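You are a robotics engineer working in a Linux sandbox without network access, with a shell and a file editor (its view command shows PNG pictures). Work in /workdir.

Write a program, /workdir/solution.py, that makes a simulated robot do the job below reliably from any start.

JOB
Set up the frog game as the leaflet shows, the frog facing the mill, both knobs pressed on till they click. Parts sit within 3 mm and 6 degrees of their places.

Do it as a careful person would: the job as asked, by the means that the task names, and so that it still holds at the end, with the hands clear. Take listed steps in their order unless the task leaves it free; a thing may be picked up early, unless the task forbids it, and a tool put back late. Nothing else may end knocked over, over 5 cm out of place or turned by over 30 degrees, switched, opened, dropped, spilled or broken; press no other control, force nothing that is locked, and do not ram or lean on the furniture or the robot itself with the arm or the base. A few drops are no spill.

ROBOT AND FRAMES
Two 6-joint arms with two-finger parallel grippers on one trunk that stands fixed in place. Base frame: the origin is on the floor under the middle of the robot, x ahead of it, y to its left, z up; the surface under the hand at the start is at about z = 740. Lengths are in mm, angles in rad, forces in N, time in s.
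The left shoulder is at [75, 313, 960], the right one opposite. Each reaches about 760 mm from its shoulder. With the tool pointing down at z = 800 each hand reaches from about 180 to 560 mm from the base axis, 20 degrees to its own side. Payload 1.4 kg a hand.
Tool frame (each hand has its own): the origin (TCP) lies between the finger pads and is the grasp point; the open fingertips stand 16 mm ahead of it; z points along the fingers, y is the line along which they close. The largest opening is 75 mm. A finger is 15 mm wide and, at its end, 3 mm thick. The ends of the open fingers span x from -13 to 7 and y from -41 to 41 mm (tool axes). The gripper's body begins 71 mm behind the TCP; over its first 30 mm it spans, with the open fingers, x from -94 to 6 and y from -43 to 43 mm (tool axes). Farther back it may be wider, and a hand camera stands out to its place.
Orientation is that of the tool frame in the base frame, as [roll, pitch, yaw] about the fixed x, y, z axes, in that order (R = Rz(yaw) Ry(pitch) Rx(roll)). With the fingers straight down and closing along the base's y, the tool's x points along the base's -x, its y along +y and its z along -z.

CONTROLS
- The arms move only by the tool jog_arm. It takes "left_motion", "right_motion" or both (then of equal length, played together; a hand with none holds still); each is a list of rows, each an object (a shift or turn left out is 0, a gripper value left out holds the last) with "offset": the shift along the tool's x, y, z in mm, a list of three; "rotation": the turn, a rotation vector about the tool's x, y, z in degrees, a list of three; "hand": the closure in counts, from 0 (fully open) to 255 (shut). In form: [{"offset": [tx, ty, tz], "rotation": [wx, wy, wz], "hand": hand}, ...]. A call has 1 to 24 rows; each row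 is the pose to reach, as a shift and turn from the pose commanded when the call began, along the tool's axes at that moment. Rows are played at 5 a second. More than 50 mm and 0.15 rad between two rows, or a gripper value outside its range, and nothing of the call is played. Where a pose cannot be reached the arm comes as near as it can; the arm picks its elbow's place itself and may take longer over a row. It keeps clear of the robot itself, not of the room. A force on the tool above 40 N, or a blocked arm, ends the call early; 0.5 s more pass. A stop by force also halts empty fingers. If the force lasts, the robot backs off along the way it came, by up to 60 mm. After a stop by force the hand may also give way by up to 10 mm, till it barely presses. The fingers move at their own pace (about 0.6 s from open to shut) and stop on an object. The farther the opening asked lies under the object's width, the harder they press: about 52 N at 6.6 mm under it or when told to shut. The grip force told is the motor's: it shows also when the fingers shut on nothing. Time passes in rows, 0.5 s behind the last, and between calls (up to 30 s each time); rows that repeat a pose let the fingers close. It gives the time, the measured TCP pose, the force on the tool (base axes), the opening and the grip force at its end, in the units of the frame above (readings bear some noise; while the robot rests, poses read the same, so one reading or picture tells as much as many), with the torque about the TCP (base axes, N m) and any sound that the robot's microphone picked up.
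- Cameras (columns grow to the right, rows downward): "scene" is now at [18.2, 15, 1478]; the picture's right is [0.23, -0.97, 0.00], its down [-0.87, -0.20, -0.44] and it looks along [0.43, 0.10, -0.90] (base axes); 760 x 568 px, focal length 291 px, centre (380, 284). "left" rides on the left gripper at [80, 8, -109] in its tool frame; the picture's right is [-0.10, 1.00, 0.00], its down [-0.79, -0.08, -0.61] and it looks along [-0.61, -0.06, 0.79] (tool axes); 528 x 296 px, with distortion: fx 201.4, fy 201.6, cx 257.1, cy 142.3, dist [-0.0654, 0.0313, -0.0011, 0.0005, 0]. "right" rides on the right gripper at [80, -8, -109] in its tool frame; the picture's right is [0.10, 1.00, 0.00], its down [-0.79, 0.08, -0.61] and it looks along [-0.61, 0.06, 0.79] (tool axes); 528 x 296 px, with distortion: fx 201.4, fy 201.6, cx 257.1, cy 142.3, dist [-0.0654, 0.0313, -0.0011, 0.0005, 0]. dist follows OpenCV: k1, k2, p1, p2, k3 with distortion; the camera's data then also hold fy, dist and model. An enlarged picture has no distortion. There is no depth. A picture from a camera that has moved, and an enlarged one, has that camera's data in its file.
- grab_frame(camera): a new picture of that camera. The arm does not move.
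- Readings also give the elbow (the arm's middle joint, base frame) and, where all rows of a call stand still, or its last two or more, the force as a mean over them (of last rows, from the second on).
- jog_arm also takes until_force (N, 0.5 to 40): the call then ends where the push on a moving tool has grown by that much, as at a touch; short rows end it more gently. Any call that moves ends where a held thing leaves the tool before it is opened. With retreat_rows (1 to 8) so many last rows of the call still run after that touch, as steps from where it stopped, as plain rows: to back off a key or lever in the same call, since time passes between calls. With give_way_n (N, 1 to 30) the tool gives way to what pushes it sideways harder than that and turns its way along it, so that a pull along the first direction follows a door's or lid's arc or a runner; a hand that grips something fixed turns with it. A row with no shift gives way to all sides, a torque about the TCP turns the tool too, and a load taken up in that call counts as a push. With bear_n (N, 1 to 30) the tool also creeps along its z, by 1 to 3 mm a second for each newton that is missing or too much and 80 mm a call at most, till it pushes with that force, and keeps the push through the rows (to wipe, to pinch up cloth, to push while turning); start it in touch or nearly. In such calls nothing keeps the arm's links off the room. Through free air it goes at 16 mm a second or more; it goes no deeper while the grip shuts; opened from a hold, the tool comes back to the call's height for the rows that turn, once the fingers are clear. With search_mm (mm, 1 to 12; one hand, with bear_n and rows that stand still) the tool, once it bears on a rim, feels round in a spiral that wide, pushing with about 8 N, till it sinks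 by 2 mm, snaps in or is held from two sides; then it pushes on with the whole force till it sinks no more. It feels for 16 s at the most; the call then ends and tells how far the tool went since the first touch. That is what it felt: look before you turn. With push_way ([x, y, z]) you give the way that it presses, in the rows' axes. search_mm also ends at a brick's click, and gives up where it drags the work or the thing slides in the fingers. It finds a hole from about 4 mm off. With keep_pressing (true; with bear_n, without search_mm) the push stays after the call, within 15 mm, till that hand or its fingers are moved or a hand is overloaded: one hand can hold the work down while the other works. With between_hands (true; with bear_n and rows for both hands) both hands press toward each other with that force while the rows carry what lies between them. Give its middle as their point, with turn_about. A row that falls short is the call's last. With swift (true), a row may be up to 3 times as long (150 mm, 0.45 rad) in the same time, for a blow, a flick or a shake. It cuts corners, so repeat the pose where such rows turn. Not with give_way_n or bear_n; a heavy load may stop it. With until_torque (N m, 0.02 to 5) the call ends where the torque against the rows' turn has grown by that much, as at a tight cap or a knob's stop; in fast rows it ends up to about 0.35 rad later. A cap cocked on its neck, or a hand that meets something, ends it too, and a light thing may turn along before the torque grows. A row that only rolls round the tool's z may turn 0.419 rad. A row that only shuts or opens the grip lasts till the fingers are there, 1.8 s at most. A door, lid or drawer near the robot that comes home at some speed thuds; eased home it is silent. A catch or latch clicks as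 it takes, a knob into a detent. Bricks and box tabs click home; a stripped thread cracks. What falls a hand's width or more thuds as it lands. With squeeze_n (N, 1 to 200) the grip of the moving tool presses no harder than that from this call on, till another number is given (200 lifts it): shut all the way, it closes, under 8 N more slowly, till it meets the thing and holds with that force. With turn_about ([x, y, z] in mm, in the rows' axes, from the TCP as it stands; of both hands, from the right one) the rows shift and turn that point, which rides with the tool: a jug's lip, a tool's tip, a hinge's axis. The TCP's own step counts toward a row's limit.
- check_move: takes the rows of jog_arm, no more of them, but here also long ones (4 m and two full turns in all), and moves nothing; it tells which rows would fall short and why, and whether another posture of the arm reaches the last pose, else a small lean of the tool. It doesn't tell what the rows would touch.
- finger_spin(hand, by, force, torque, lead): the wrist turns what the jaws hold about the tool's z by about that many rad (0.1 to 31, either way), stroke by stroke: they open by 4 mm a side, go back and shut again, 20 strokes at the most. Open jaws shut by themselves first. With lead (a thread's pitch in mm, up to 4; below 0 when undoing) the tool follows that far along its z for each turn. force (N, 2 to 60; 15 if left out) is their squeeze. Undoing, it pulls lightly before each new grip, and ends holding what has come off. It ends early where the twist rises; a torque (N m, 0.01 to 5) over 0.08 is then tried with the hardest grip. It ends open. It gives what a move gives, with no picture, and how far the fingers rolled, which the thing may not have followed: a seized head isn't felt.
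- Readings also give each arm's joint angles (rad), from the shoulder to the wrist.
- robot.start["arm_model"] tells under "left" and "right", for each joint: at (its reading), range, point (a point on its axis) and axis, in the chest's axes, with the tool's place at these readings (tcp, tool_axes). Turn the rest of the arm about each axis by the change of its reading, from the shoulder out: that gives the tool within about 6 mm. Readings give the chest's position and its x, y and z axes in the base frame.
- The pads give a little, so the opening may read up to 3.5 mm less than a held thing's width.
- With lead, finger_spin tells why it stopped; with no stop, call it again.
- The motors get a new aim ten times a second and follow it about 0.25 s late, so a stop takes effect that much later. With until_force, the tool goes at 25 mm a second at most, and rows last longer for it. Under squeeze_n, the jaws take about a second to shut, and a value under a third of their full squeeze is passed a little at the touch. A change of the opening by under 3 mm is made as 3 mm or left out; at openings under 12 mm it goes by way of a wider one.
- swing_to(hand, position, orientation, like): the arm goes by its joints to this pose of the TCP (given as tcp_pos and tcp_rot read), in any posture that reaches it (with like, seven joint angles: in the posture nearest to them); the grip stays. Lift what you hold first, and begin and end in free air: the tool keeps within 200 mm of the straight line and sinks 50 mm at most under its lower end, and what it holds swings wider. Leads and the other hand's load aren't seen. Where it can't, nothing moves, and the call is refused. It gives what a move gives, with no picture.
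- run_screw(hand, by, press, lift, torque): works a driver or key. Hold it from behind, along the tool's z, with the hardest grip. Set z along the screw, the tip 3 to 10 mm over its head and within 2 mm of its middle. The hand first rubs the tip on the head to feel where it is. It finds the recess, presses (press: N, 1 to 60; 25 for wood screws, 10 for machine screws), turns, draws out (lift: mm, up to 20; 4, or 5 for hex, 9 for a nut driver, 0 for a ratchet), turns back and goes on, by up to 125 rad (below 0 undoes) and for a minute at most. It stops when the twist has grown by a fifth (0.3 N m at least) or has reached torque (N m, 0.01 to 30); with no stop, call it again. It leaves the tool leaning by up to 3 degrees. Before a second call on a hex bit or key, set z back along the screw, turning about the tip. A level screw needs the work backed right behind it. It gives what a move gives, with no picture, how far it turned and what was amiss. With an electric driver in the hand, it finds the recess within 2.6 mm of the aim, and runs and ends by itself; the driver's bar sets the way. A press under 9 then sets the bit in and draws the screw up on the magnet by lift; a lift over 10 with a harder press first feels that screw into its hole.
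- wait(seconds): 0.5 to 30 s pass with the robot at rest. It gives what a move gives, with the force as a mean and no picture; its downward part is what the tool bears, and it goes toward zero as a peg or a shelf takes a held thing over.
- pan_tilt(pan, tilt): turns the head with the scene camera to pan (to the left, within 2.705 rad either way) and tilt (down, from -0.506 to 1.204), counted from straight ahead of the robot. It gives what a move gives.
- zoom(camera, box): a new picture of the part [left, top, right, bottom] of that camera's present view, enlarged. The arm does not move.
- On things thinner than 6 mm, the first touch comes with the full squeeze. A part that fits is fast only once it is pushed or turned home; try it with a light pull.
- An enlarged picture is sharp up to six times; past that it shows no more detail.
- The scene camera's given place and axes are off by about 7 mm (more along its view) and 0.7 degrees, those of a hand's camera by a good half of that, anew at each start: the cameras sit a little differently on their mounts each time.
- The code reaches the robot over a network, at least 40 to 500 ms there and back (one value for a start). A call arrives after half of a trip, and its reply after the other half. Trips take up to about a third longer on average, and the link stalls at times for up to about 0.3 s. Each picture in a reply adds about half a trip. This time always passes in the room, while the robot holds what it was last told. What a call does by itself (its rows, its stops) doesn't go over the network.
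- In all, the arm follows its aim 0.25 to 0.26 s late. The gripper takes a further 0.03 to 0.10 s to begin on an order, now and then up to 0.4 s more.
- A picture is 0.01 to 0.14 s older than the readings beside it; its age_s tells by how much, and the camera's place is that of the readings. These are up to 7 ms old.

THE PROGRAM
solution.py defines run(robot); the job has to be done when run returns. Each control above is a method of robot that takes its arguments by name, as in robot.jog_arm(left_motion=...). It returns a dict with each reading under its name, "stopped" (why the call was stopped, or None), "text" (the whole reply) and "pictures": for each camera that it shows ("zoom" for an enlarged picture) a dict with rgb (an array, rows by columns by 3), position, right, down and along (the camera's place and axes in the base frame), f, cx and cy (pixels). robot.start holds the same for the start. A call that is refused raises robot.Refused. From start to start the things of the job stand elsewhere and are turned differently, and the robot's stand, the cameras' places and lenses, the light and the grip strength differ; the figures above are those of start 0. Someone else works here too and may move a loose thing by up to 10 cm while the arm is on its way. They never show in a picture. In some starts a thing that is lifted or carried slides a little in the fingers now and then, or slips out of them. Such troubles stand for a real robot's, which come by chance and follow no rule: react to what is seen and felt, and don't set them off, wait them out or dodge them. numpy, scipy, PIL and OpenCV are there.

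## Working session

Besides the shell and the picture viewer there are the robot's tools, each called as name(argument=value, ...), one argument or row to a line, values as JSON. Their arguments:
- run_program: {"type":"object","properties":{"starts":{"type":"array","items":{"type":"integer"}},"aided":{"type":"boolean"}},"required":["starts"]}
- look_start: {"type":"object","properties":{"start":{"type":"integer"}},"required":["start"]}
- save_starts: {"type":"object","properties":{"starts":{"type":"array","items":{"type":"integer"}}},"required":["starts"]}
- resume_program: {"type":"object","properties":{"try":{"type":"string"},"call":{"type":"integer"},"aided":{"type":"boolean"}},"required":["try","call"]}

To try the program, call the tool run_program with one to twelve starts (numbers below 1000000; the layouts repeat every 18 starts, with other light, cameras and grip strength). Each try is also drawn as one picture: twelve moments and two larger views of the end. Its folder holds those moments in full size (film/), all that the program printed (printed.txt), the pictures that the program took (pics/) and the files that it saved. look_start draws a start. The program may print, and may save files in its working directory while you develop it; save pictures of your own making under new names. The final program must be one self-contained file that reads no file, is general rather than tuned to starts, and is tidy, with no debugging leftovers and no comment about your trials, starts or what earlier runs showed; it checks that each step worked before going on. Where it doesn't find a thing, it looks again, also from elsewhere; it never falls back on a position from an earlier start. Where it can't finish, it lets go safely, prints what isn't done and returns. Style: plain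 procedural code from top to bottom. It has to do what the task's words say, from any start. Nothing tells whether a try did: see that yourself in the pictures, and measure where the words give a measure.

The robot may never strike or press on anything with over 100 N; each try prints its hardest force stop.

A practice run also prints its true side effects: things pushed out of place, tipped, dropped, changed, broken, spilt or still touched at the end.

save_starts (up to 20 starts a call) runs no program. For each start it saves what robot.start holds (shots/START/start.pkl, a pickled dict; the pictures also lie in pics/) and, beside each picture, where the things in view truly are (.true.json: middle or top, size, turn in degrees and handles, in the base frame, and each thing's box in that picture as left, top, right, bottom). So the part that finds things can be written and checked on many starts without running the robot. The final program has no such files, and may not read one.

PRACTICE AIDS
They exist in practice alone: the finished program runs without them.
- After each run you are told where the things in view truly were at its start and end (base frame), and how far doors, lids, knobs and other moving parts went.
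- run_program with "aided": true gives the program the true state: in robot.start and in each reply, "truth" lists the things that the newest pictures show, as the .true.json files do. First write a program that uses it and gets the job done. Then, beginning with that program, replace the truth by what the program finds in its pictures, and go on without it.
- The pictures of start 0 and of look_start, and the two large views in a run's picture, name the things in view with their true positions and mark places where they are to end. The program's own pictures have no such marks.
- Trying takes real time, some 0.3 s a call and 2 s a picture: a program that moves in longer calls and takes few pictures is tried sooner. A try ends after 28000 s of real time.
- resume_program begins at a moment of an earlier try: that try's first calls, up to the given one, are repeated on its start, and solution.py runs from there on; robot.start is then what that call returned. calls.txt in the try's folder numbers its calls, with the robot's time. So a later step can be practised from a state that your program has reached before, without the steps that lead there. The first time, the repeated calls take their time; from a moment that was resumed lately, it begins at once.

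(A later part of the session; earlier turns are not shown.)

```bash
cd /workdir; cat src/i_handle.py src/y_dev.py src/z_run.py
```

```text
# ---------------------------------------------------------------- taking parts and putting them down

def holds_something(hand):
    arm = ARMS[hand]
    return arm["opening"] > max(2, arm["width"] - 25)


def measure_hold(hand, watched=True):
    """Finds out from pictures how the part sits in the hand: about as before, or clearly otherwise after a slip."""
    arm = ARMS[hand]
    part = arm["part"]
    if not holds_something(hand):
        raise Setback("the %s is not in the hand" % part["name"])
    views = (watched and watchers_views(corners_of(part)) or [scene_view(corners_of(part))]) + [hand_view(hand, corners_of(part))]
    tool, fits = tool_at(hand), []
    wobble = 2.5 if part["name"] in ("frog", "knob", "wheel") else 0.7
    for size, order, handicap in ((1, -1, 0), (1, 1, 0.01), (3, 1, 0.04), (3, -1, 0.04), (10, 1, 0.08), (10, -1, 0.08)):
        if not fits or max(fits)[0] < 0.85 - 2 * handicap:
            spread = spread_of((1.3 * size, 1, 1.3 * size), (wobble, max(wobble, 1.5 * size), wobble), tool)
            frame, share = fit_part(part, tool @ arm["hold"], views[::order], spread, tool[:3, 3])
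            fits.append((share - handicap, len(fits), frame, DEV["shares"][::order]))
    share, _, frame, shares = max(fits)
    for view in views: keep_picture(part["name"], view, bodies_of(part, frame), in_the_way(view, part))
    log("hold", part["name"], len(fits), max(fits)[1], shares, twist_between(arm["hold"], inverse(tool) @ frame) * [1, 1, 1, 57, 57, 57], truth_of(part, frame))
    if share < 0.4:
        raise Setback("the %s does not sit in the hand as it should" % part["name"])
    arm["hold"], part["pose"] = inverse(tool) @ frame, frame
    return views


def lift_for(hand, frame):
    """How far the held part has to rise from this pose to be clear of all around it."""
    part = ARMS[hand]["part"]
    points, bodies = apply(frame, part["kind"]["points"]), obstacles(part)
    return next((lift for lift in range(40, 110, 10) if clearance(points + lift * Z, bodies) > 9), 110)


def take(part, plan):
    hand, start = plan["hand"], plan["ends"][0]
    arm, grip = ARMS[hand], start["frame"] @ plan["hold"]
    travel(hand, shifted(grip, start["exit"]), start["opening"])
    view = hand_view(hand, corners_of(part))
    seen, share = fit_part(part, part["pose"], [view], spread_of((2.5, 2.5, 1.2), (0.4, 0.4, 2.5)))
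    keep_picture(part["name"], view, bodies_of(part, seen), in_the_way(view, part))
    log("approach", part["name"], share, twist_between(part["pose"], seen) * [1, 1, 1, 57, 57, 57])
    if share < 0.45:
        part["pose"] = None
        raise Setback("the %s is no longer where it was seen" % part["name"])
    grip = seen @ inverse(part["pose"]) @ grip
    arm["leaving"] = start
    move(hand, [shifted(grip, 0.4 * start["exit"])])
    settle(hand, shifted(grip, 0.4 * start["exit"]), 2)
    move(hand, [grip], 8)
    settle(hand, grip, 1.6)
    # The shutting fingers centre the part and turn it flat; in their own plane it stays where it is.
    miss = twist_between(np.eye(4), inverse(tool_at(hand)) @ grip) * (1, 0, 1, 0, 1, 0)
    set_fingers(hand, 0)
    if abs(arm["opening"] - plan["width"] + 1) > 5:
        raise Setback("the fingers did not get the %s as planned" % part["name"])
    part["place"], resting = None, part["pose"]
    part.setdefault("first pose", resting)
    arm.update(part=part, hold=motion(miss, np.zeros(3)) @ inverse(plan["hold"]), width=plan["width"], leaving=None)
    move(hand, [shifted(grip, 12 * Z), shifted(grip, lift_for(hand, resting) * Z)], 8)
    measure_hold(hand, False)


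def tool_for(hand, frame):
    return frame @ inverse(ARMS[hand]["hold"])


def bring(hand, frame, points, within=1.0):
    """Takes the held part straight to a pose and lets it rest there, with these points of it that near to their places."""
    move(hand, [tool_for(hand, frame)], 8)
    settle(hand, tool_for(hand, frame), within, apply(ARMS[hand]["hold"], points), 5)


def lead(hand, steps, point=ORIGIN, pace=3.0):
    """Leads the held part through pairs of a pose and the force with which a point of it is to push."""
    play({hand: paced(hand, [pushing(hand, tool_for(hand, frame), force, apply(frame, point)) for frame, force in steps], pace)})


def let_go(hand, end):
    """Eases the hand, opens it and takes it away from the part."""
    arm = ARMS[hand]
    tool = tool_at(hand)
    play({hand: paced(hand, [pushing(hand, tool)], 4)})
    arm.update(part=None, leaving=end)
    back_off(hand)


def back_off(hand):
    end, tool = ARMS[hand]["leaving"], tool_at(hand)
    set_fingers(hand, end["opening"])
    near = paced(hand, straight(hand, [shifted(tool, 0.3 * end["exit"])], tool), 7)
    play({hand: near + straight(hand, [shifted(tool, end["exit"])], shifted(tool, 0.3 * end["exit"]))})
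    ARMS[hand]["leaving"] = None


def set_down(hand, end, sure=True):
    part, frame = ARMS[hand]["part"], end["frame"]
    travel(hand, tool_for(hand, shifted(frame, 30 * Z)))
    if sure:
        measure_hold(hand, False)
    bring(hand, shifted(frame, 5 * Z), part["kind"]["hull"]["corners"], 2)
    lead(hand, [(shifted(frame, -Z), -1.5 * Z)])
    let_go(hand, end)
    part["pose"] = frame


# ---------------------------------------------------------------- fitting parts into the game

def hover(hand, frame):
    """Carries the part to a pose near its place, and looks at both from there."""
    travel(hand, tool_for(hand, frame))
    settle(hand, tool_for(hand, frame), 2.5)
    return look_again(hand)


def look_again(hand):
    sight_board(hand)
    return measure_hold(hand)


def poise(hand, frame, points, within=1.0):
    """Lets the held part rest at a pose, and checks by sight that it has not slid in the fingers meanwhile."""
    arm = ARMS[hand]
    for _ in range(4):
        if not landing(hand, [arm["target"]], arm["rise"], False):
            raise Setback("the %s sits askew in the hand" % arm["part"]["name"])
        bring(hand, frame, points, within)
        before = apply(arm["hold"], points)
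        measure_hold(hand)
        if np.linalg.norm(apply(arm["hold"], points) - before, axis=1).max() < 1.3 * within:
            return


def miss_of(hand, frame, point=ORIGIN):
    """Where a point of the held part is, counted from where this pose of the part has it."""
    return apply(ARMS[hand]["part"]["pose"], point) - apply(frame, point)


def tilted(rim, foot, corner, shares, back=0.0, depth=0.0, twist=0.0):
    """A part's pose over its socket with one corner of its foot lowest, that far back from the socket's corner and that deep."""
    slopes = np.multiply(shares, 0.05 + 1.4 / np.array(foot[1])) * corner
    return rim @ pose(np.r_[-back * corner, -depth]) @ motion((0, 0, 0, -slopes[1], slopes[0], twist), np.r_[corner * foot[0], 0])


def best_corners(hand, rim):
    """The foot's corners, the one first at which the arm has the most room to tilt the part."""
    arm = ARMS[hand]
    points, bodies, options = hand_points(hand, arm["opening"]), obstacles(arm["part"]), []
    for corner in np.array([(1, 1), (-1, -1), (1, -1), (-1, 1)]):
        tools = [tool_for(hand, tilted(rim, arm["part"]["kind"]["foot"], corner, 1, 3, depth)) for depth in (5, -14)]
        options.append((min(clearance(apply(tools[0], points), bodies, 10), reach(hand, np.array(tools))[1].min() / 3), corner))
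    options.sort(key=lambda option: -option[0])
    log("corners", options)
    return [corner for room, corner in options if room > min(3, options[0][0] - 0.1)]


def sink(hand, target, step, force, wiggle):
    """Lets the held part down to its place in steps, so that it never pushes hard; returns whether it got there."""
    height, stuck = miss_of(hand, target)[2], 0
    while stuck < 2 and (height > 0.8 or stuck == 0):
        frame = shifted(target, max(0, height - step) * Z)
        twists = (wiggle, -wiggle, 0) if stuck else (0,)
        lead(hand, [(frame @ pose(rotation=rot_z(twist)), -force * (1 + stuck) * Z) for twist in twists], pace=4)
        before, height = height, miss_of(hand, target)[2]
        log("sink", miss_of(hand, target), np.degrees(twist_between(target, ARMS[hand]["part"]["pose"])[3:]), ARMS[hand]["force"])
        stuck = stuck + 1 if before - height < 1.2 or height < 0.8 else 0
    lead(hand, [(shifted(target, max(0, height) * Z), -0.7 * Z)])
    measure_hold(hand)
    log("rests", miss_of(hand, target), np.degrees(twist_between(target, ARMS[hand]["part"]["pose"])[3:]))
    return miss_of(hand, target)[2] < 3


def into_socket(hand, target):
    """Dips one corner of the foot into the socket, slides it against both walls there, and rights the part as it sinks."""
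    foot = ARMS[hand]["part"]["kind"]["foot"]
    rim = shifted(target, (WORLD["board"][2, 3] - target[2, 3]) * Z)
    corners = best_corners(hand, rim)
    dip = min((0.05 + 1.4 / size) * (size - 2.5) for size in foot[1])
    hover(hand, tilted(rim, foot, corners[0], 1, 3, -14))
    for corner in (corners * 4)[:4]:
        point, walls, away = np.r_[corner * foot[0], 0], rim[:3, :2] * corner, -0.025 * corner[0] * corner[1]
        poise(hand, tilted(rim, foot, corner, 1, 3, -4), [point, -point])
        log("dip", corner, miss_of(hand, rim, point))
        lead(hand, [(tilted(rim, foot, corner, 1, 3, dip), force) for force in (0 * Z, -0.8 * Z)])
        log("dipped", miss_of(hand, rim, point))
        # Each step: the shares of the tilt, how much deeper, the twist, and the pushes toward both walls and down.
        into_corner = [(1, 0, 0, 2.6, 0.5, 0.8), (1, 0, 0, 0.8, 2.6, 0.8), (1, 0.5, 0, 2.4, 0.8, 1.2), (1, 2, 0, 0.8, 0.8, 2)]
        along_wall = [((1, 0), 0, away, 0.3, 0.7, 1), ((1, 0), 1, away, 0.3, 0.3, 1.5), ((1, 0), 1, -away, 1.5, 0.3, 1.5), ((1, 0), 2, 0, 0.7, 0, 2)]
        for steps in (into_corner, along_wall):
            depth = max(dip - 1, -miss_of(hand, rim, point)[2])
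            if steps is into_corner or depth < dip + 2.5 or foot[1][1] < 2 * foot[0][1]:
                lead(hand, [(tilted(rim, foot, corner, shares, 0, depth + deeper, twist), walls @ push - down * Z)
                            for shares, deeper, twist, *push, down in steps], point)
                log("slid", miss_of(hand, rim, point), np.degrees(twist_between(rim, ARMS[hand]["part"]["pose"])[3:]))
        if sink(hand, target, 3.5, 2.5, 0.03):
            return
        lead(hand, [(ARMS[hand]["part"]["pose"], 0 * Z), (shifted(rim, 8 * Z), 0 * Z)], pace=5)
        look_again(hand)
    raise Setback("the %s does not go into its socket" % ARMS[hand]["part"]["name"])


def enter(hand, above, below, point, nudges):
    """Lowers the held part lightly from one pose to another till a point of it gets there, if need be a little aside."""
    for nudge in nudges:
        poise(hand, shifted(above, nudge), [point], 0.9)
        log("above", nudge, miss_of(hand, above, point))
        lead(hand, [(shifted(below, nudge), -0.5 * Z)], point, 2.0)
        log("below", miss_of(hand, below, point))
        measure_hold(hand)
        log("below", miss_of(hand, below, point))
        miss = miss_of(hand, below, point)
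        if miss[2] < 0.45 * (apply(above, point) - apply(below, point))[2] and np.linalg.norm(miss[:2]) < 4:
            return
        lead(hand, [(shifted(above, nudge), 0 * Z)])
        look_again(hand)
    raise Setback("the %s does not go in" % ARMS[hand]["part"]["name"])


def rest_on(hand, target, step, force):
    if not sink(hand, target, step, force, 0.01):
        raise Setback("the %s does not go all the way down" % ARMS[hand]["part"]["name"])


def into_forks(hand, target):
    hover(hand, shifted(target, 28 * Z))
    across = WORLD["board"][:3, 1]
    enter(hand, shifted(target, 18 * Z), shifted(target, 7 * Z), ORIGIN, [0 * across, 0 * across, 1.5 * across, -1.5 * across])
    rest_on(hand, target, 4, 1)


def into_grooves(hand, target):
    """Sets a panel's ends into their posts' grooves, one after the other, and lets it down."""
    back = ARMS[hand]["part"]["name"] == "back panel"
    end = 135 * Y * np.sign(tool_for(hand, np.eye(4))[1, 0]) * -1 if back else 95 * X
    along = target[:3, :3] @ unit(end)
    across, tops = np.cross(Z, along), np.array([TALL, TALL if back else SHORT]) - POST_DEPTH

    def held(first, second, shift):
        slope = (second - first) / (2 * np.linalg.norm(end))
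        return motion(np.r_[first * Z + shift * along, slope * across], apply(target, end)) @ target

    high = max(tops[0] + 3, tops[1] + 17)
    hover(hand, held(tops[0] + 15, high + 12, -2))
    enter(hand, held(tops[0] + 3, high, -2), held(tops[0] - 6, high - 9, -2), end,
          [0 * across, 0 * across, 1.5 * across, -1.5 * across, -1.5 * along])
    low = min(tops[0] - 8, tops[1] + 3)
    move(hand, [tool_for(hand, held(low + 2, tops[1] + 5, 0))], 5)
    look_again(hand)
    enter(hand, held(low, tops[1] + 3, 0.8), held(low - 5, tops[1] - 6, 0.8), -end,
          [0 * along, 1.2 * along, along + 1.5 * across, along - 1.5 * across, 2.5 * along])
    rest_on(hand, target, 10, 1.5)


def onto_peg(hand, target):
    """Sets the knob on its post's peg and presses ever harder till it clicks."""
    hover(hand, shifted(target, 24 * Z))
    post = min((part for part in PARTS if part["name"] == "tall post" and part["place"] is not None),
               key=lambda part: np.linalg.norm(part["pose"][:3, 3] - target[:3, 3]))
    top = apply(post["pose"], box((-12, 12), (-12, 12), (TALL - 35, TALL + 10)))
    views = watchers_views(top) + [hand_view(hand, top)]
    seen, share = fit_part(post, post["pose"], views, spread_of(1.5, 0.7), target[:3, 3])
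    for view in views: keep_picture(post["name"], view, bodies_of(post, seen), in_the_way(view, post))
    log("peg", DEV["shares"], apply(seen, TALL * Z) - target[:3, 3])
    seat = shifted(target, apply(seen, TALL * Z) - target[:3, 3]) if share > 0.5 else target
    enter(hand, shifted(seat, 12 * Z), shifted(seat, 2 * Z), ORIGIN, [ORIGIN, ORIGIN] + [1.2 * way for way in (X, Y, -X, -Y)])
    WORLD["heard"] = ""
    for force in (4, 10, 15, 20, 25, 30, 34):
        lead(hand, [(seat, -force * Z)], pace=2.5)
        log("press", force, miss_of(hand, seat), np.degrees(twist_between(seat, ARMS[hand]["part"]["pose"])[3:]), ARMS[hand]["force"])
        clicked = "snap" in WORLD["heard"] or "click" in WORLD["heard"]
        if clicked or np.linalg.norm(miss_of(hand, seat)) > 6 + force:
            break
    lead(hand, [(target, -3 * Z), (target, -Z)], pace=2.5)
    if not clicked:
        raise Setback("the knob does not click")


FITTINGS = {"wheel": (into_forks, 35), "back panel": (into_grooves, 108), "side panel": (into_grooves, 102), "knob": (onto_peg, 25)}


def work_on(name, place):
    """One move toward filling a place of the game: a part goes into it, or is set down where it can be taken better."""
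    fitting, rise = FITTINGS.get(name, (into_socket, 35))
    parts = [part for part in known_parts() if part["name"] == name and part["place"] is None]
    if not parts:
        raise Setback("no %s is to be seen" % name)
    part = min(parts, key=lambda part: (not part.get("turned"), np.linalg.norm(part["pose"][:3, 3] - (WORLD["board"] @ place)[:3, 3])))
    if not look_closer(part):
        part["pose"] = None
        raise Setback("the %s is no longer where it was seen" % name)
    plan = plan_move(part, WORLD["board"] @ place, rise)
    if not plan:
        raise Setback("there is no way to take the %s to its place" % name)
    hand = plan["hand"]
    log("PLAN", name, hand, plan["cost"], plan["final"], plan["width"], plan["hold"][:3, 3], plan["hold"][:3, 2] * 10, [e["opening"] for e in plan["ends"]])
    if plan["final"]:
        (start, end), hold = plan["ends"], plan["hold"]
        watch(hand, part, [shifted(end["frame"], 0.6 * rise * Z), end["frame"]], hold,
              [shifted(at["frame"], shift) @ hold for at, shift in ((start, 0 * Z), (start, start["exit"]), (end, rise * Z), (end, end["exit"]))])
    take(part, plan)
    end = landing(hand, [plan["ends"][1]["frame"]], rise if plan["final"] else 30)
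    if not end:
        raise Setback("the %s sits askew in the hand" % name)
    if plan["final"]:
        ARMS[hand].update(target=end["frame"], rise=rise)
        fitting(hand, end["frame"])
        let_go(hand, landing(hand, [end["frame"]], 0, False) or end)
        part.update(pose=end["frame"], place=place)
    else:
        set_down(hand, end)
        part["turned"] = True
    park(hand)
    follow_board()
    if ARMS[OTHER[hand]]["watching"]:
        sight_board(OTHER[hand])
    if not look_closer(part):
        part.update(pose=None, place=None)
    park(OTHER[hand])


def clear_path():
    """Sets aside the parts that lie where the board is to slide."""
    length = WORLD["board"][0, 3] - WORK_X
    swept = (solid([box((-BOARD_HALF[0] - length - 25, BOARD_HALF[0]), (-BOARD_HALF[1] - 5, BOARD_HALF[1] + 5), (-40, 40))], 60), WORLD["board"])
    for part in known_parts():
        if part["place"] is None and clearance(apply(part["pose"], part["kind"]["points"]), [swept], 25, 0) < 10:
            plan = plan_aside(part, [swept])
            if not plan:
                raise Setback("the %s is in the board's way and cannot be moved" % part["name"])
            log("ASIDE", part["name"], plan["ends"][1]["frame"][:3, 3])
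            take(part, plan)
            set_down(plan["hand"], plan["ends"][1])
            park(plan["hand"])

import os, pickle, time, traceback
DEV = {"file": None, "t0": time.time(), "calls": 0, "truth": [], "pictures": 0, "time": 0}


def log(*items):
    def show(item):
        if isinstance(item, np.ndarray):
            return np.array2string(item, precision=1, suppress_small=True, max_line_width=250)
        if isinstance(item, (list, tuple)):
            return "(" + " ".join(map(show, item)) + ")"
        return "%.2f" % item if isinstance(item, (float, np.floating)) else str(item)
    print("%d" % DEV["calls"], *map(show, items), file=DEV["file"], flush=True)


def keep_picture(name, view, bodies, others):
    if DEV["file"] is None:
        return
    im = np.ascontiguousarray((np.clip(view["rgb"], 0, 1) ** 0.8 * 255).astype(np.uint8)[..., ::-1])
    for k in range(len(bodies)):
        points = seen_edges(view, bodies, k, others, 500)[0]
        for u in project(view, points)[0]:
            cv2.circle(im, (int(u[0] * 16), int(u[1] * 16)), 8, (255, 255, 0), -1, cv2.LINE_AA, 4)
    cv2.imwrite("fit_%03d_%s_%s.jpg" % (DEV["calls"], view["camera"], name.replace(" ", "")), im)


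def truth_of(part, frame):
    names = {"frog": "cast frog", "mill": "mill frame", "wheel": "paddle wheel", "knob": "post knob"}
    middle = apply(frame, part["kind"]["hull"]["middle"])
    things = [t for t in DEV["truth"] if t["name"] == names.get(part["name"], part["name"])]
    boards = [t for t in DEV["truth"] if t["name"] == "game board"]
    if not things:
        return ""
    thing = min(things, key=lambda t: np.linalg.norm(middle - t["centre"]))
    offset = WORLD["board"][:3, 3] - 17 * Z - boards[0]["centre"] if boards else DEV.get("offset", 0)
    DEV["offset"] = offset
    return middle - offset - thing["centre"]


class Counted:
    def __init__(self, robot):
        self.robot, self.Refused, self.start = robot, robot.Refused, robot.start

    def __getattr__(self, name):
        def call(**arguments):
            DEV["calls"] += 1
            reply = getattr(self.robot, name)(**arguments)
            DEV["truth"] = reply.get("truth") or DEV["truth"]
            DEV["time"] = reply.get("time", DEV["time"])
            return reply
        return call


def checkpoint():
    state = {"calls": DEV["calls"], "world": {k: v for k, v in WORLD.items() if k != "robot"}, "arms": ARMS,
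             "parts": [{k: v for k, v in part.items() if k != "kind"} for part in PARTS]}
    state["world"]["overview"] = dict(WORLD["overview"], rgb=None, maps={})
    pickle.dump(state, open("state_%d.pkl" % DEV["calls"], "wb"))
    log("CHECKPOINT", DEV["time"], time.time() - DEV["t0"], time.process_time())


def restore(robot):
    if robot.start.get("time", 0) < 1 and "left_tcp_pos" in robot.start:
        return False
    state = pickle.load(open(open("/workdir/dev/resume.txt").read().strip(), "rb"))
    DEV["calls"] = state["calls"]
    WORLD.update(state["world"], robot=robot)
    ARMS.update(state["arms"])
    PARTS[:] = [dict(part, kind=KINDS[part["name"]]) for part in state["parts"]]
    for part in PARTS:
        if part["place"] is not None:
            part["place"] = next(p for p in part["kind"]["places"] if np.allclose(p, part["place"]))
    return True


# ---------------------------------------------------------------- the job

def open_places():
    return [(name, place) for name, kind in KINDS.items() for place in kind["places"] if not any(part["place"] is place for part in PARTS)]


def put_down(hand):
    """Leaves the held part on a free spot of the table, upright if the hold allows; a panel goes back into the rack."""
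    part = ARMS[hand]["part"]
    lift = np.clip(TABLE + (135 if "panel" in part["name"] else 70) - corners_of(part)[:, 2].min(), 20, 100)
    move(hand, [shifted(tool_at(hand), lift * Z)], 6)
    end = landing(hand, [part["first pose"]], 30) if "panel" in part["name"] else None
    for rests in (part["kind"]["rests"][:1], part["kind"]["rests"][1:]):
        end = end or landing(hand, [shifted(stance, spot) for spot in free_spots(part) for stance in stances_of(part["kind"], rests)], 30)
    if not end:
        raise Setback("there is no place to put the %s down" % part["name"])
    set_down(hand, end, False)


def recover():
    """After a setback: puts down what a hand holds, and takes both hands out of the way."""
    for hand in sorted(SIDES, key=lambda hand: not ARMS[hand]["watching"]) * 3:
        arm = ARMS[hand]
        try:
            if arm["part"] and holds_something(hand):
                put_down(hand)
            elif arm["part"]:
                arm["part"]["pose"] = None
                arm.update(part=None, leaving={"opening": 10, "exit": 50 * Z})
            if arm["leaving"]:
                back_off(hand)
            park(hand)
        except Setback as setback:
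            log("SETBACK in recovery", setback)


def run(robot):
    DEV["file"] = open("log.txt", "w")
    robot = Counted(robot)
    try:
        if not restore(robot):
            get_ready(robot)
            survey()
            for hand in SIDES:
                learn_arm(hand)
                park(hand)
            checkpoint()
        setbacks, rounds = 0, 0
        while open_places() and setbacks < 6 and rounds < 28 and not any(arm["part"] for arm in ARMS.values()):
            rounds += 1
            try:
                look_over()
                if WORLD["board"][0, 3] > WORK_X + 25:
                    clear_path()
                    pull_board()
                else:
                    work_on(*open_places()[0])
            except Setback as setback:
                log("SETBACK", setback)
                setbacks += 1
                recover()
            checkpoint()
        look_over()
        push_board()
        look_over()
        log("END", [name for name, _ in open_places()], DEV["time"])
    except Exception:
        log(traceback.format_exc()[-500:])
```

View /workdir/start0/pics/000_scene.png

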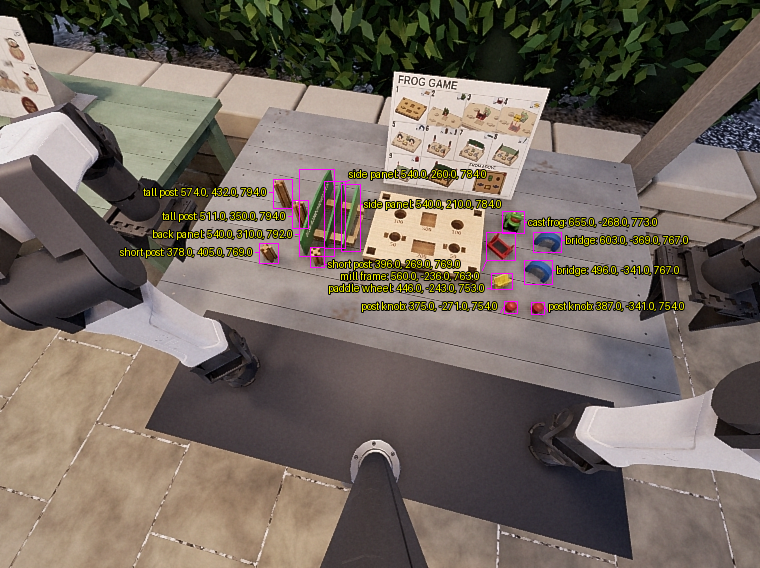

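```bash
cd /workdir; ls runs/015_start3 | grep -v fit_ | head -40; cat dev/ed.py dev/lib.py dev/lg.sh dev/build.sh dev/zp.py; ls runs/015_start3/film; tail -5 runs/015_start3/calls.txt; cat runs/015_start3/printed.txt | tail
```

```text
calls.txt
film
film.png
log.txt
pics
printed.txt
solution.py
state_108.pkl
state_153.pkl
state_192.pkl
state_232.pkl
state_276.pkl
state_334.pkl
state_380.pkl
state_422.pkl
state_462.pkl
state_504.pkl
state_53.pkl
state_546.pkl
state_606.pkl
state_668.pkl
state_723.pkl
state_790.pkl
state_834.pkl
state_889.pkl
def sub(path, old, new, count=1):
    path='/workdir/src/'+path
    s=open(path).read()
    assert s.count(old)>=1, (path, old)
    open(path,'w').write(s.replace(old,new) if count==0 else s.replace(old,new,count))
def swap(path, name, text):
    """replace the function called name by text"""
    import re
    path='/workdir/src/'+path
    s=open(path).read()
    a=s.index('def %s('%name)
    m=re.search(r'\n\n\n(?=\S)|\n\n(?=# ---)',s[a:])
    b=a+m.start() if m else len(s.rstrip('\n'))
    open(path,'w').write(s[:a]+text.strip('\n')+s[b:])
import glob,sys,pickle,json,time
import numpy as np
np.set_printoptions(precision=2,suppress=True,linewidth=200)
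for _f in sorted(glob.glob('/workdir/src/[a-y]_*.py')): exec(compile(open(_f).read(),_f,'exec'))
def pic_of(r): return list(r['pictures'].values())[0]
def load_pic(path):
    j=json.load(open(path[:-4]+'.json')); j={k:(np.array(v) if isinstance(v,list) else v) for k,v in j.items()}
    j['rgb']=cv2.imread(path)[...,::-1]; return j
def undist(p):
    if 'dist' not in p: return p
    K=np.array([[p['f'],0,p['cx']-.5],[0,p['fy'],p['cy']-.5],[0,0,1]]); K2=K.copy(); K2[1,1]=p['f']
    q=dict(p); q['rgb']=cv2.undistort(np.ascontiguousarray(p['rgb']),K,np.array(p['dist']),None,K2); return q
def draw(view,bodies,others=[],scale=2,crop=None,raw=None):
    im=(np.clip(view['rgb'],0,1)**0.8*255).astype(np.uint8)[...,::-1]
    im=cv2.resize(im,None,fx=scale,fy=scale,interpolation=cv2.INTER_CUBIC); allp=[]
    for k in range(len(bodies)):
        P,n,o=seen_edges(view,bodies,k,others,1500)
        if not len(P): continue
        U=(project(view,P)[0]+.5)*scale-.5; allp.append(U)
        for u,oo in zip(U,o): cv2.circle(im,(int(u[0]*16),int(u[1]*16)),12,(255,255,0) if oo else (255,0,255),-1,cv2.LINE_AA,4)
    if crop and allp:
        U=np.vstack(allp); c=(U.min(0)+U.max(0))/2
        im=cv2.getRectSubPix(im,crop,(float(int(c[0])),float(int(c[1]))))
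    return im
def sheet(ims,cols,path='/workdir/dev/m.png',w=None):
    if w: ims=[cv2.resize(i,(w,int(i.shape[0]*w/i.shape[1])),interpolation=cv2.INTER_AREA) for i in ims]
    H=max(i.shape[0] for i in ims);W=max(i.shape[1] for i in ims)
    out=np.zeros((H*((len(ims)+cols-1)//cols),W*cols,3),np.uint8)
    for k,i in enumerate(ims): out[k//cols*H:k//cols*H+i.shape[0],k%cols*W:k%cols*W+i.shape[1]]=i
    cv2.imwrite(path,out)
def tcp_of(r,h): return pose(r[h+'_tcp_pos'],Rotation.from_euler('xyz',r[h+'_tcp_rot']).as_matrix())
def scatter(x,y,c=None,size=(240,170),xl=None,yl=None,title=''):
    im=np.full((size[1],size[0],3),255,np.uint8); xl=xl or max(np.abs(x).max(),1e-9); yl=yl or max(np.abs(y).max(),1e-9)
    cv2.line(im,(size[0]//2,0),(size[0]//2,size[1]),(200,200,200)); cv2.line(im,(0,size[1]//2),(size[0],size[1]//2),(200,200,200)); cv2.rectangle(im,(0,0),(size[0]-1,size[1]-1),(0,0,0))
    for k,(a,b) in enumerate(zip(x,y)): cv2.circle(im,(int(size[0]/2*(1+.95*a/xl)),int(size[1]/2*(1-.95*b/yl))),2,[(200,0,0),(0,0,220),(0,160,0)][0 if c is None else int(c[k])],-1)
    cv2.putText(im,'%s x%.3g y%.3g'%(title,xl,yl),(3,12),0,.4,(0,0,0)); return im
# lg.sh RUN [grep -v pattern] : compact log
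grep -v -E "${2:-confirm|settled|sight|follow|slide|CHECK|corners|closer}" /workdir/runs/$1/log.txt | sed 's/  */ /g; s/\[ /[/g; s/ \]/]/g; s/\. / /g; s/-0\([] ]\)/0\1/g' | cut -c1-${3:-150}
cd /workdir; cat src/[a-z]_*.py > solution.py; python -c "import ast;ast.parse(open('solution.py').read())"; wc -l solution.py
import sys,glob
def zoom_pic(run,call):
    calls=[l.split() for l in open('/workdir/runs/%s/calls.txt'%run)]
    zooms=[int(c[0]) for c in calls if c[0].isdigit() and c[-1]=='zoom']
    pics=sorted(glob.glob('/workdir/runs/%s/pics/*_zoom.png'%run),key=lambda p:int(p.split('/')[-1].split('_')[0]))
    k=min(range(len(zooms)),key=lambda i:abs(zooms[i]-call)); return pics[k]
if __name__=='__main__': print(*[zoom_pic(sys.argv[1],int(c)) for c in sys.argv[2:]])
00_0s.png
01_32s.png
02_70s.png
03_106s.png
04_153s.png
05_227s.png
06_356s.png
07_498s.png
08_660s.png
09_771s.png
10_901s.png
11_1044s.png
922 1035.6 s jog_arm
923 1039.8 s jog_arm
924 1043.9 s jog_arm
925 1043.9 s zoom
926 1044.2 s zoom
```

View /workdir/runs/015_start3/film.png

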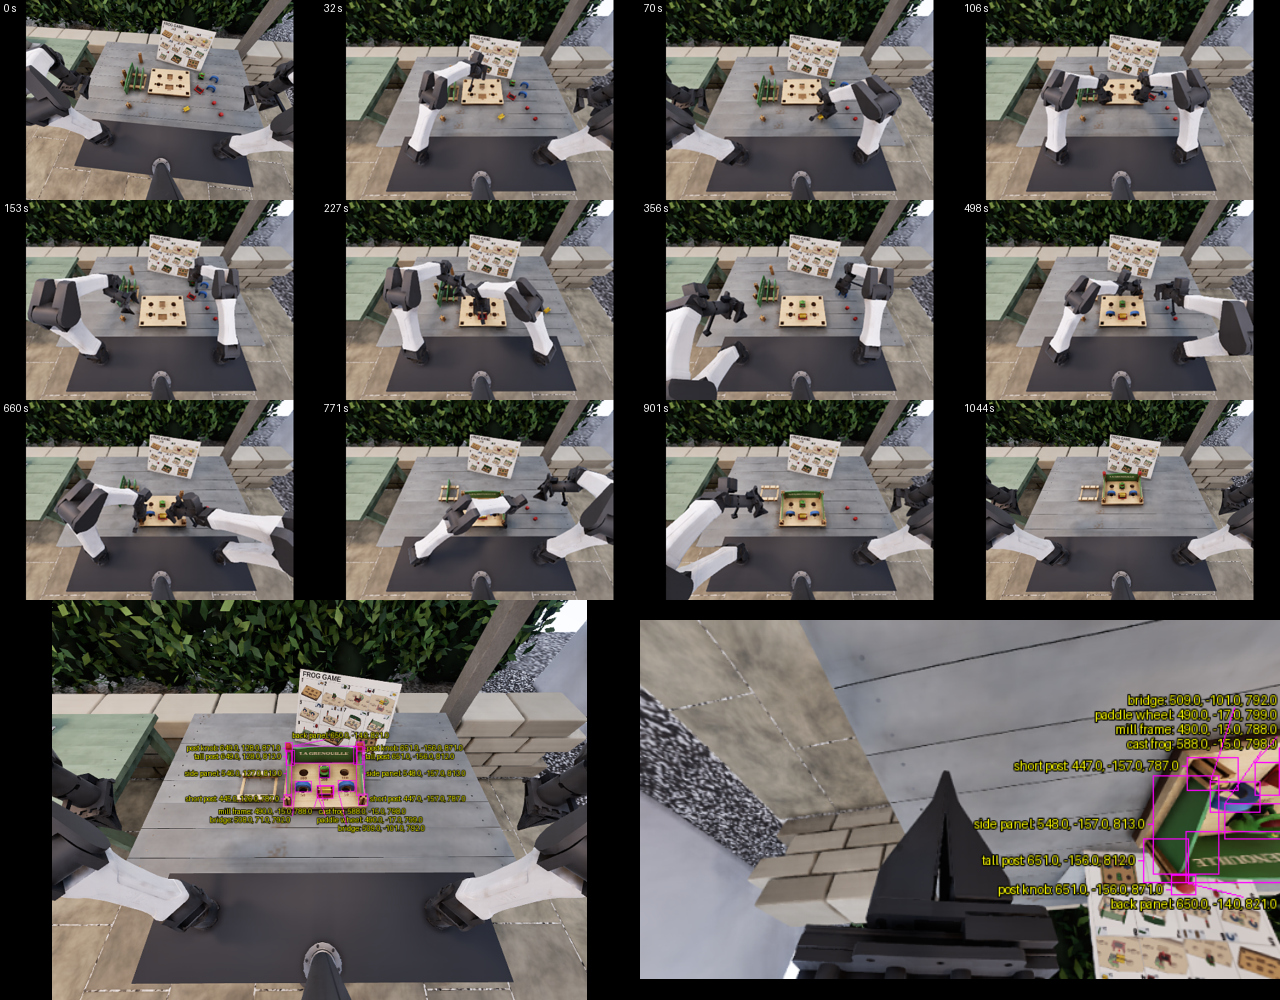

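```bash
cd /workdir; sh dev/lg.sh 015_start3 "confirm|settled|sight|follow|CHECK|corners|closer" 170 | head -150
```

```text
8 board [550.5 -19.6 762.3] [-0.1 0.5 0.3] 0.93
8 leaflet [713.5 -352 740.] [901.5 124 1070.]
10 writing 0.24 1.00
55 ASIDE wheel [380 -510 753.6]
58 approach wheel 0.66 [1.5 -0.4 -1.8 -0.3 0.1 0.1]
65 hold wheel 4 0 ((0.75 150) (0.69 150)) [0.7 -0.4 -0.4 -1.1 -0.1 -0.9] [1.9 -1.3 -1.9]
68 hold wheel 4 0 ((0.74 113) (0.69 150)) [-1.6 0.2 -0.8 0.1 -0.6 0.2] [2.9 -2.1 -1.9]
91 pinch 7.50
92 pinch 7.50
94 slide left 3.00 [8.5 0.3 2.8] [-3.3 -0.7 -0.4 -0.1 -1.4 -0.2]
94 slide right 3.00 [7.8 0 3.1] [-4.4 0.4 -0.5 0.4 -1.7 -0.5]
96 slide left 5.13 [9.5 0.9 2.6] [-3.2 -0.5 -0.4 -0.3 0 -0.3]
96 slide right 5.54 [8.6 -1.5 5.6] [-4.7 0.2 -0.9 0.4 0.2 -0.1]
98 slide left 5.73 [9 -1 4.1] [-3.2 -0.2 -1 -0.1 0.3 -0.2]
98 slide right 6.29 [8.4 -0.1 4.] [-4.8 -0.6 -1.3 0.6 -0.2 -0.2]
100 slide left 6.54 [7 0.7 3.8] [-3.3 -0.1 -1 -0.3 0.5 -0.2]
100 slide right 7.20 [6.4 -2.3 1.3] [-4.6 -0.6 -1.3 0.2 0.7 -0.1]
102 slide left 7.03 [8.6 -0.6 3.6] [-3.2 -0.2 -1.1 -0.4 1 -0.4]
102 slide right 7.53 [11.1 -0.9 2.3] [-4.4 -0.9 -1.5 0.3 0.9 -0.]
111 PLAN frog right 1.90 True 39 [-11.8 0 40.3] [5.3 0 -8.5] (61 61)
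111 watch left 34 0.85 [-88.7 173.8 81.5] [-2.1 -7.7 -6.]
117 approach frog 0.74 [0.3 -0.5 0.5 -0.1 -0.4 -0.5]
124 hold frog 2 0 ((0.87 150) (0.75 150)) [2.2 -0.4 -1.6 0.1 0.2 -0.1] [2.3 1.4 0.4]
129 hold frog 4 0 ((0.78 150) (0.76 150)) [0.7 -0.1 -0.5 -0.2 0.3 -0.1] [0.7 0.3 0.3]
137 hold frog 2 0 ((0.79 150) (0.75 150)) [0.3 0 0.2 0 0.2 0.1] [0.9 0.2 1.]
137 dip [1 1] [-2.3 -2.9 3.4]
138 dipped [-3.7 -3.1 -1.7]
139 slid [0.9 0.1 -4.5] [-4.5 4.1 0.2]
140 slid [1.4 -1.3 -6.3] [-0.4 3.9 0.1]
141 sink [-1.4 -0.1 0.7] [-0.2 0.5 0.2] [2 2.2 2.7]
144 hold frog 4 1 ((0.70 150) (0.71 150)) [0 -0.2 -0.2 0.4 -0.1 0.2] [0.3 0.6 0.9]
144 rests [-0.2 -0.8 1.4] [-0.4 0 -0.2]
156 PLAN mill right 1.03 True 60 [-2.5 0 39.7] [1.4 0 -9.9] (75.00 75.00)
156 watch left 42 0.66 [142.8 133 81.5] [-0.7 -8 -6.]
161 approach mill 0.82 [0.2 -0.9 -0.1 -0.2 0.1 -0.2]
168 hold mill 2 0 ((0.81 150) (0.79 150)) [1.2 -0.1 -1.1 -0.2 0.2 0.] [2.1 -0.3 -0.2]
172 hold mill 2 0 ((0.79 150) (0.81 150)) [0.2 -0.2 0.2 -0.1 0.2 -0.1] [0.3 -0.3 0.6]
176 hold mill 2 0 ((0.79 150) (0.82 150)) [-0.4 -0.3 0.1 0 -0.1 0.] [0 0.1 0.6]
176 dip [1 1] [-2.1 -3.5 3.5]
177 dipped [-3 -3.3 -2.9]
178 slid [0.1 1 -5.6] [-4.1 4.3 0.1]
179 slid [0.7 -0.8 -8.5] [0 4.4 -0.]
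180 sink [-0.8 0.3 -0.1] [0.1 0 0.2] [0.2 1.3 6.5]
183 hold mill 1 0 ((0.92 150) (0.81 150)) [-0.3 -0.3 0.1 0 0 0.] [0.4 1 0.4]
183 rests [-0.5 0.3 0.4] [0 -0.1 0.2]
195 PLAN wheel right 1.70 True 27 [0 3.5 16.6] [0 -1.4 -9.9] (49 49)
195 watch left 26 0.62 [-174 190.2 165.5] [0.6 -6.4 -7.6]
200 approach wheel 0.63 [-0.8 -0.2 -1.9 -0.1 -0.5 1.5]
207 hold wheel 4 0 ((0.76 149) (0.69 150)) [-0.9 0.1 0.3 0.5 -0.6 -0.3] [1.8 -0.5 -1.7]
212 hold wheel 6 0 ((0.72 150) (0.64 150)) [0.2 -0.7 -0.3 -0.1 -0.1 -1.] [0.6 0.2 -1.9]
215 hold wheel 6 0 ((0.67 137) (0.67 150)) [0 -0.3 -0.3 0 0 -0.] [0.2 0.3 -0.9]
215 above [0 0 0.] [0.2 -0.4 0.6]
216 below [-0.2 -0.2 -0.7]
218 hold wheel 6 0 ((0.66 106) (0.69 150)) [-0.3 -0.1 -0.4 0.6 0.7 0.9] [0.4 1.1 -0.5]
218 below [-0.6 -0.6 -0.]
219 sink [-0.1 -0.3 2.2] [-0.2 -0.1 -0.1] [-0.5 -1.3 0.8]
220 sink [-0.2 0.4 -0.4] [-0.1 0 -0.1] [0.2 -0.5 4.6]
223 hold wheel 4 1 ((0.76 85) (0.69 150)) [0.5 -0.2 0.1 -0.2 1.3 0.1] [0.7 0.3 -1.]
223 rests [-0.3 -0.4 -0.5] [-1.4 0.2 -0.1]
235 PLAN wheel left 1.78 True 27 [0 3.5 16.6] [0 -1.4 -9.9] (49 49)
235 watch right 26 0.62 [-174 -190.2 165.5] [0.6 6.4 -7.6]
241 approach wheel 0.65 [-1.7 -1.9 0.7 0.1 0.3 0.2]
248 hold wheel 4 0 ((0.80 91) (0.66 150)) [1.1 0.1 -2.9 -1.2 0.4 0.4] [-0.5 -0.8 -0.4]
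252 hold wheel 6 1 ((0.67 144) (0.65 150)) [0.4 0.3 0 -0.4 1.6 0.1] [0.7 0.4 -0.5]
256 hold wheel 6 0 ((0.59 133) (0.64 150)) [-0.3 -0.2 0.2 0.1 -0.9 0.4] [1.1 0.2 -1.6]
256 above [0 0 0.] [-0.9 -0.5 -0.1]
257 below [-1 -0.4 1.7]
259 hold wheel 6 0 ((0.59 116) (0.65 150)) [0 0.1 -0.5 -0.2 0.1 -0.7] [1 -0.1 -1.3]
259 below [-1 -0.8 2.2]
260 sink [-0.1 0.2 6.8] [-0.3 0.1 0.1] [-0.3 0 0.1]
261 sink [0.2 -0.1 4.3] [-0.3 0.2 0.1] [0.5 -0.2 0.7]
262 sink [0 0.3 1.8] [-0.3 0.2 0.1] [0.5 -0.1 0.7]
263 sink [0 0.3 1.8] [-0.3 0.2 0.1] [-0.2 0.3 0.3]
264 sink [0 0.4 0.9] [-0.3 0.1 0.1] [-0.1 0.3 1.]
267 hold wheel 6 1 ((0.26 78) (0.75 150)) [-0.6 -0.5 0.4 0.3 -1.5 0.] [0.5 -0.3 -1.3]
267 rests [-0.5 -2 1.2] [-2 0.5 0.1]
279 PLAN bridge right 0.70 True 18 [0 2.5 50.7] [0 -1.4 -9.9] (40 40)
279 watch left 23 1.40 [-77.7 245.8 165.5] [5.3 -3.7 -7.6]
285 approach bridge 0.93 [-0.4 1.4 -1.5 0.4 0.8 0.4]
292 hold bridge 1 0 ((0.88 150) (0.96 80)) [0.6 0.8 -1.9 -1.8 0.1 0.4] [2.2 1.3 0.3]
297 hold bridge 2 1 ((0.87 143) (0.64 80)) [0.6 0.1 0.4 0 -0.5 0.1] [0.4 0.3 1.1]
300 hold bridge 2 1 ((0.87 142) (0.63 80)) [0.2 -0.1 0 0.1 0.3 0.] [0.8 -0.1 0.5]
300 dip [1 1] [3 3 3.8]
301 dipped [2 3.3 -1.2]
302 slid [1 0.2 -2.3] [9.4 -7.7 -0.2]
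303 slid [0.5 0.5 -1.4] [-0.1 -7.7 -0.]
304 sink [1.5 0.7 7.8] [-0.1 -1.1 -0.3] [-1.5 -1.7 10.2]
305 sink [1 0.5 7.3] [-0.2 -0.8 -0.2] [0.6 1.4 16.6]
308 hold bridge 2 1 ((0.78 116) (0.79 71)) [0.9 -0.5 0.3 0.7 0.7 -0.4] [1.4 -2 -0.7]
308 rests [1.5 -0.2 8.3] [-0.7 -1.4 0.1]
312 hold bridge 1 0 ((0.85 150) (0.87 80)) [-1.4 0.2 -0.2 -0.2 -0.4 -0.2] [1 -0.2 1.1]
318 hold bridge 1 0 ((0.87 141) (0.92 80)) [-0.2 0 -0.4 0 0 0.] [1.1 -1.2 -0.2]
318 dip [1 -1] [3.4 -3 5.]
319 dipped [2.6 -4.2 -1.6]
320 slid [-1 1 -5.9] [-9.3 -6.8 -0.1]
321 slid [0.2 0.2 -8.4] [0 -7 0.]
322 sink [1 -0.3 -0.1] [-0.1 -0.1 -0.5] [-2.1 -3.1 3.]
325 hold bridge 2 1 ((0.85 93) (0.80 61)) [0.8 -0.5 0.7 0.4 0.6 0.1] [1.1 -1.1 -0.8]
325 rests [1.7 -1.2 0.2] [-0.7 -0.3 -0.8]
337 PLAN bridge right 6.05 True 64 [-6.6 0 33.] [4.4 0 -9.] (75.00 75.00)
337 watch left 38 0.73 [-26.3 170.6 118.6] [-3.7 -5.3 -7.6]
342 approach bridge 0.71 [-1 -1.5 0 -0.1 -0.4 0.2]
355 hold bridge 4 0 ((0.76 112) (0.73 150)) [1.9 0.5 -0.3 -0.2 1.5 -0.2] [2 0.4 1.2]
359 hold bridge 2 0 ((0.90 132) (0.70 150)) [0.8 -0.7 0 0.1 0.1 -0.1] [1.1 -0.1 1.6]
363 hold bridge 2 0 ((0.88 135) (0.72 150)) [-0.7 -0.2 0.2 0 0 0.2] [0.9 0.2 1.3]
363 dip [-1 -1] [4.3 2.4 4.5]
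364 dipped [3.1 2.1 -1.]
365 slid [-0.9 0.2 -3.3] [9.5 -7.1 0.2]
366 slid [-1.3 1.8 -4.8] [0.4 -7.1 0.2]
367 sink [-1 1 1.8] [0.1 0 -0.] [-1 -0.7 -1.1]
368 sink [-1.1 0.9 0.8] [0.1 0.1 0.1] [-1.2 -1.5 4.4]
371 hold bridge 6 0 ((0.32 49) (0.67 137)) [0.9 0.1 0.1 -0.1 -0.2 -0.2] [-0.4 1.2 0.7]
371 rests [-1.7 1.4 0.7] [0 -0.2 0.3]
383 PLAN tall post left 10.14 True 24 [-4.5 0 80.1] [8.8 0 -4.7] (46 46)
383 watch right 80 1.05 [-47 -114 60.8] [7.7 2.1 -6.]
388 approach tall post 0.84 [-0.8 1.9 -3 -0.2 -0.1 -0.4]
395 hold tall post 1 0 ((0.94 150) (0.85 150)) [-1.2 -0.1 2.1 1.2 -0.2 0.7] [0 2.1 -1.2]
400 hold tall post 1 0 ((0.89 150) (0.88 150)) [-1.5 -0.9 -0.8 0.4 -0.2 0.1] [2.4 0.8 -0.2]
406 hold tall post 1 0 ((0.89 150) (0.86 150)) [0.7 -0.1 0 -0.1 0 -0.1] [1.9 1.4 0.1]
406 dip [-1 -1] [3.1 -3.3 3.6]
407 dipped [2 -2.3 -3.2]
408 slid [0.6 1.1 -8.1] [-6 -6.4 -0.3]
409 sink [-0.3 1.5 4.3] [0.1 -0.2 -0.1] [-2.7 1.1 1.3]
410 sink [0.8 2.1 -1.1] [0.2 -0.2 -0.1] [-1.7 0.6 2.7]
413 hold tall post 1 0 ((0.82 150) (0.90 139)) [-0.4 0.3 0.8 -0.3 -0.9 -0.2] [1.8 1.2 -1.2]
413 rests [0 -0.1 -0.7] [-0.8 0.1 0.2]
425 PLAN tall post left 1.62 True 24 [-2.1 0 47.9] [0.3 0 -10.] (46 46)
425 watch right 48 0.78 [-88.7 -173.8 81.5] [-2.1 7.7 -6.]
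429 approach tall post 0.83 [2.3 0.9 -2.3 0 0 0.]
436 hold tall post 1 0 ((0.95 150) (0.84 150)) [-1.2 1 -0.3 -2.2 -0.2 -0.2] [-0.6 1.7 -1.7]
441 hold tall post 1 0 ((0.83 150) (0.86 150)) [-0.4 0.2 -0.9 0.3 -0.3 -0.2] [-0.1 2 -1.1]
446 hold tall post 1 0 ((0.83 150) (0.86 150)) [-0.4 -0.1 0.2 0.1 -0.1 0.1] [0 0.7 -1.6]
446 dip [-1 -1] [3.8 2.2 4.]
447 dipped [2.9 2.6 -2.5]
448 slid [-0.4 -1.2 -7.] [6 -5.8 -0.4]
449 sink [0.9 1.7 5.3] [0.7 0.2 -0.1] [-4.3 1.1 -0.7]
450 sink [0.7 1.5 0.2] [0.7 0.2 -0.1] [-1 -0.6 0.3]
453 hold tall post 1 0 ((0.93 137) (0.84 150)) [0.6 -0.4 0.5 0.4 0.3 -0.3] [-0.3 0.6 -2.]
453 rests [0 0.1 -1.5] [0 0.4 0.3]
465 PLAN short post left 0.82 True 24 [3.2 0 53.1] [-3.4 0 -9.4] (46 46)
465 watch right 4 1.04 [-77.7 -245.8 165.5] [5.3 3.7 -7.6]
469 approach short post 0.95 [-1.8 -1 0.5 -0.4 0.1 0.2]
476 hold short post 1 0 ((0.95 111) (0.85 150)) [-1.2 0.8 0.2 -0.5 -0.2 0.2] [-1.6 -0.8 1.1]
480 hold short post 1 0 ((0.85 150) (0.89 150)) [-0.4 -0.3 -0.4 0.1 0.3 0.1] [1.8 0.2 0.4]
487 hold short post 1 0 ((0.87 150) (0.90 150)) [-0.1 0 0.1 0 0.1 0.] [1.5 -0.2 0.3]
487 dip [1 1] [3.1 -4.1 4.]
488 dipped [3.2 -2.1 -2.]
489 slid [-1.1 -0.4 -5.5] [-6.2 -5.9 -0.3]
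490 sink [0.6 0.9 7.9] [0.1 -0.2 0.1] [-1.2 2.5 -0.5]
491 sink [0.9 1 3.7] [0.3 0.1 0.] [0.3 -0.2 0.9]
```

```bash
cd /workdir; grep -n "press\|peg\|HEARD" runs/015_start3/log.txt runs/015_start5/log.txt runs/015_start7/log.txt | cut -d: -f3- | sed 's/  */ /g' | cut -c1-130 | head -60; sh dev/lg.sh 015_start7 "confirm|settled|sight|CHECK|corners|closer" 170 | tail -12
```

```text
816 peg ((0.90 150) (0.85 150)) [0.1 0.1 0.1]
823 press 4 [-0.3 1.9 -0.4] [0.5 0.5 0. ] [-3. -2.5 5.3]
824 HEARD snap
824 press 10 [-2.5 1.3 -3.9] [0.3 0.6 0.4] [-0.2 -1.9 15.6]
858 peg ((0.91 150) (0.93 150)) [ 0.3 -0.8 -0.5]
878 press 4 [0.4 0.8 0.4] [ 0.4 -0.1 -0.1] [0.1 0.7 9.7]
879 HEARD snap
879 press 10 [-1.1 0.4 -1.1] [ 0.4 0.2 -0. ] [ 0.2 0.4 15.7]
704 peg ((0.88 150) (0.84 150)) [-0.4 0.1 -0.1]
716 press 4 [ 0.2 -0.9 -0.6] [-0.2 -0. -0.6] [-3.1 -2.5 4.6]
717 press 10 [-0.9 -1.5 -3.3] [-0.4 -0. -0.3] [-0.4 0.6 14.2]
718 press 15 [-1.6 -3.7 -6.6] [-0.6 0.1 -0.2] [-0.2 0. 18.7]
719 HEARD snap
719 press 20 [ -3.2 -6.4 -10.6] [-1.5 0.7 -0.3] [-1.3 0.3 21.9]
765 peg ((0.89 150) (0.95 150)) [ 0.3 0.3 -1. ]
772 HEARD snap
772 press 4 [ 0.2 -0.7 -0.2] [-0. -0.3 -0.3] [2.9 1.2 8.2]
978 peg ((0.84 150) (0.56 150)) [-0.1 0.4 -0. ]
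988 press 4 [ 0.4 -0.8 -1.5] [-0.5 0.1 -0.3] [-2.8 -2.4 6.1]
989 HEARD snap
989 press 10 [-0.5 -2.5 -4.7] [-1.1 0.3 -0.5] [-0.3 0.5 13. ]
1019 peg ((0.85 150) (0.92 150)) [-0. -0.1 -0.4]
1027 press 4 [-0.5 0.2 0.2] [ 0. 0.1 -0.1] [-0.9 -1.7 3.6]
1028 press 10 [-0.8 -0.1 -1.1] [0. 0.3 0.2] [ 1.7 1. 12.5]
1029 press 15 [-1.7 -0.7 -2.6] [-0. 0.5 0.3] [-1.4 -0.2 18.3]
1030 HEARD snap
1030 press 20 [-4.5 -1. -5.8] [-0.2 0.9 0.3] [ 1.4 -0.5 22.6]
1065 slide right 4.96 [-7.9 -1.2 0.5] [2.6 -1.4 15.9 -0.2 -1 -0.5]
1068 Traceback (most recent call last):
 File "solution.py", line 2028, in run
 push_board()
 ~~~~~~~~~~^^
 File "solution.py", line 1550, in push_board
 slide_board(WORLD["home"], grips)
 ~~~~~~~~~~~^^^^^^^^^^^^^^^^^^^^^^
 File "solution.py", line 1499, in slide_board
 raise Setback("the %s hand slipped off the board" % hand)
<run_path>.Setback: the right hand slipped off the board
```

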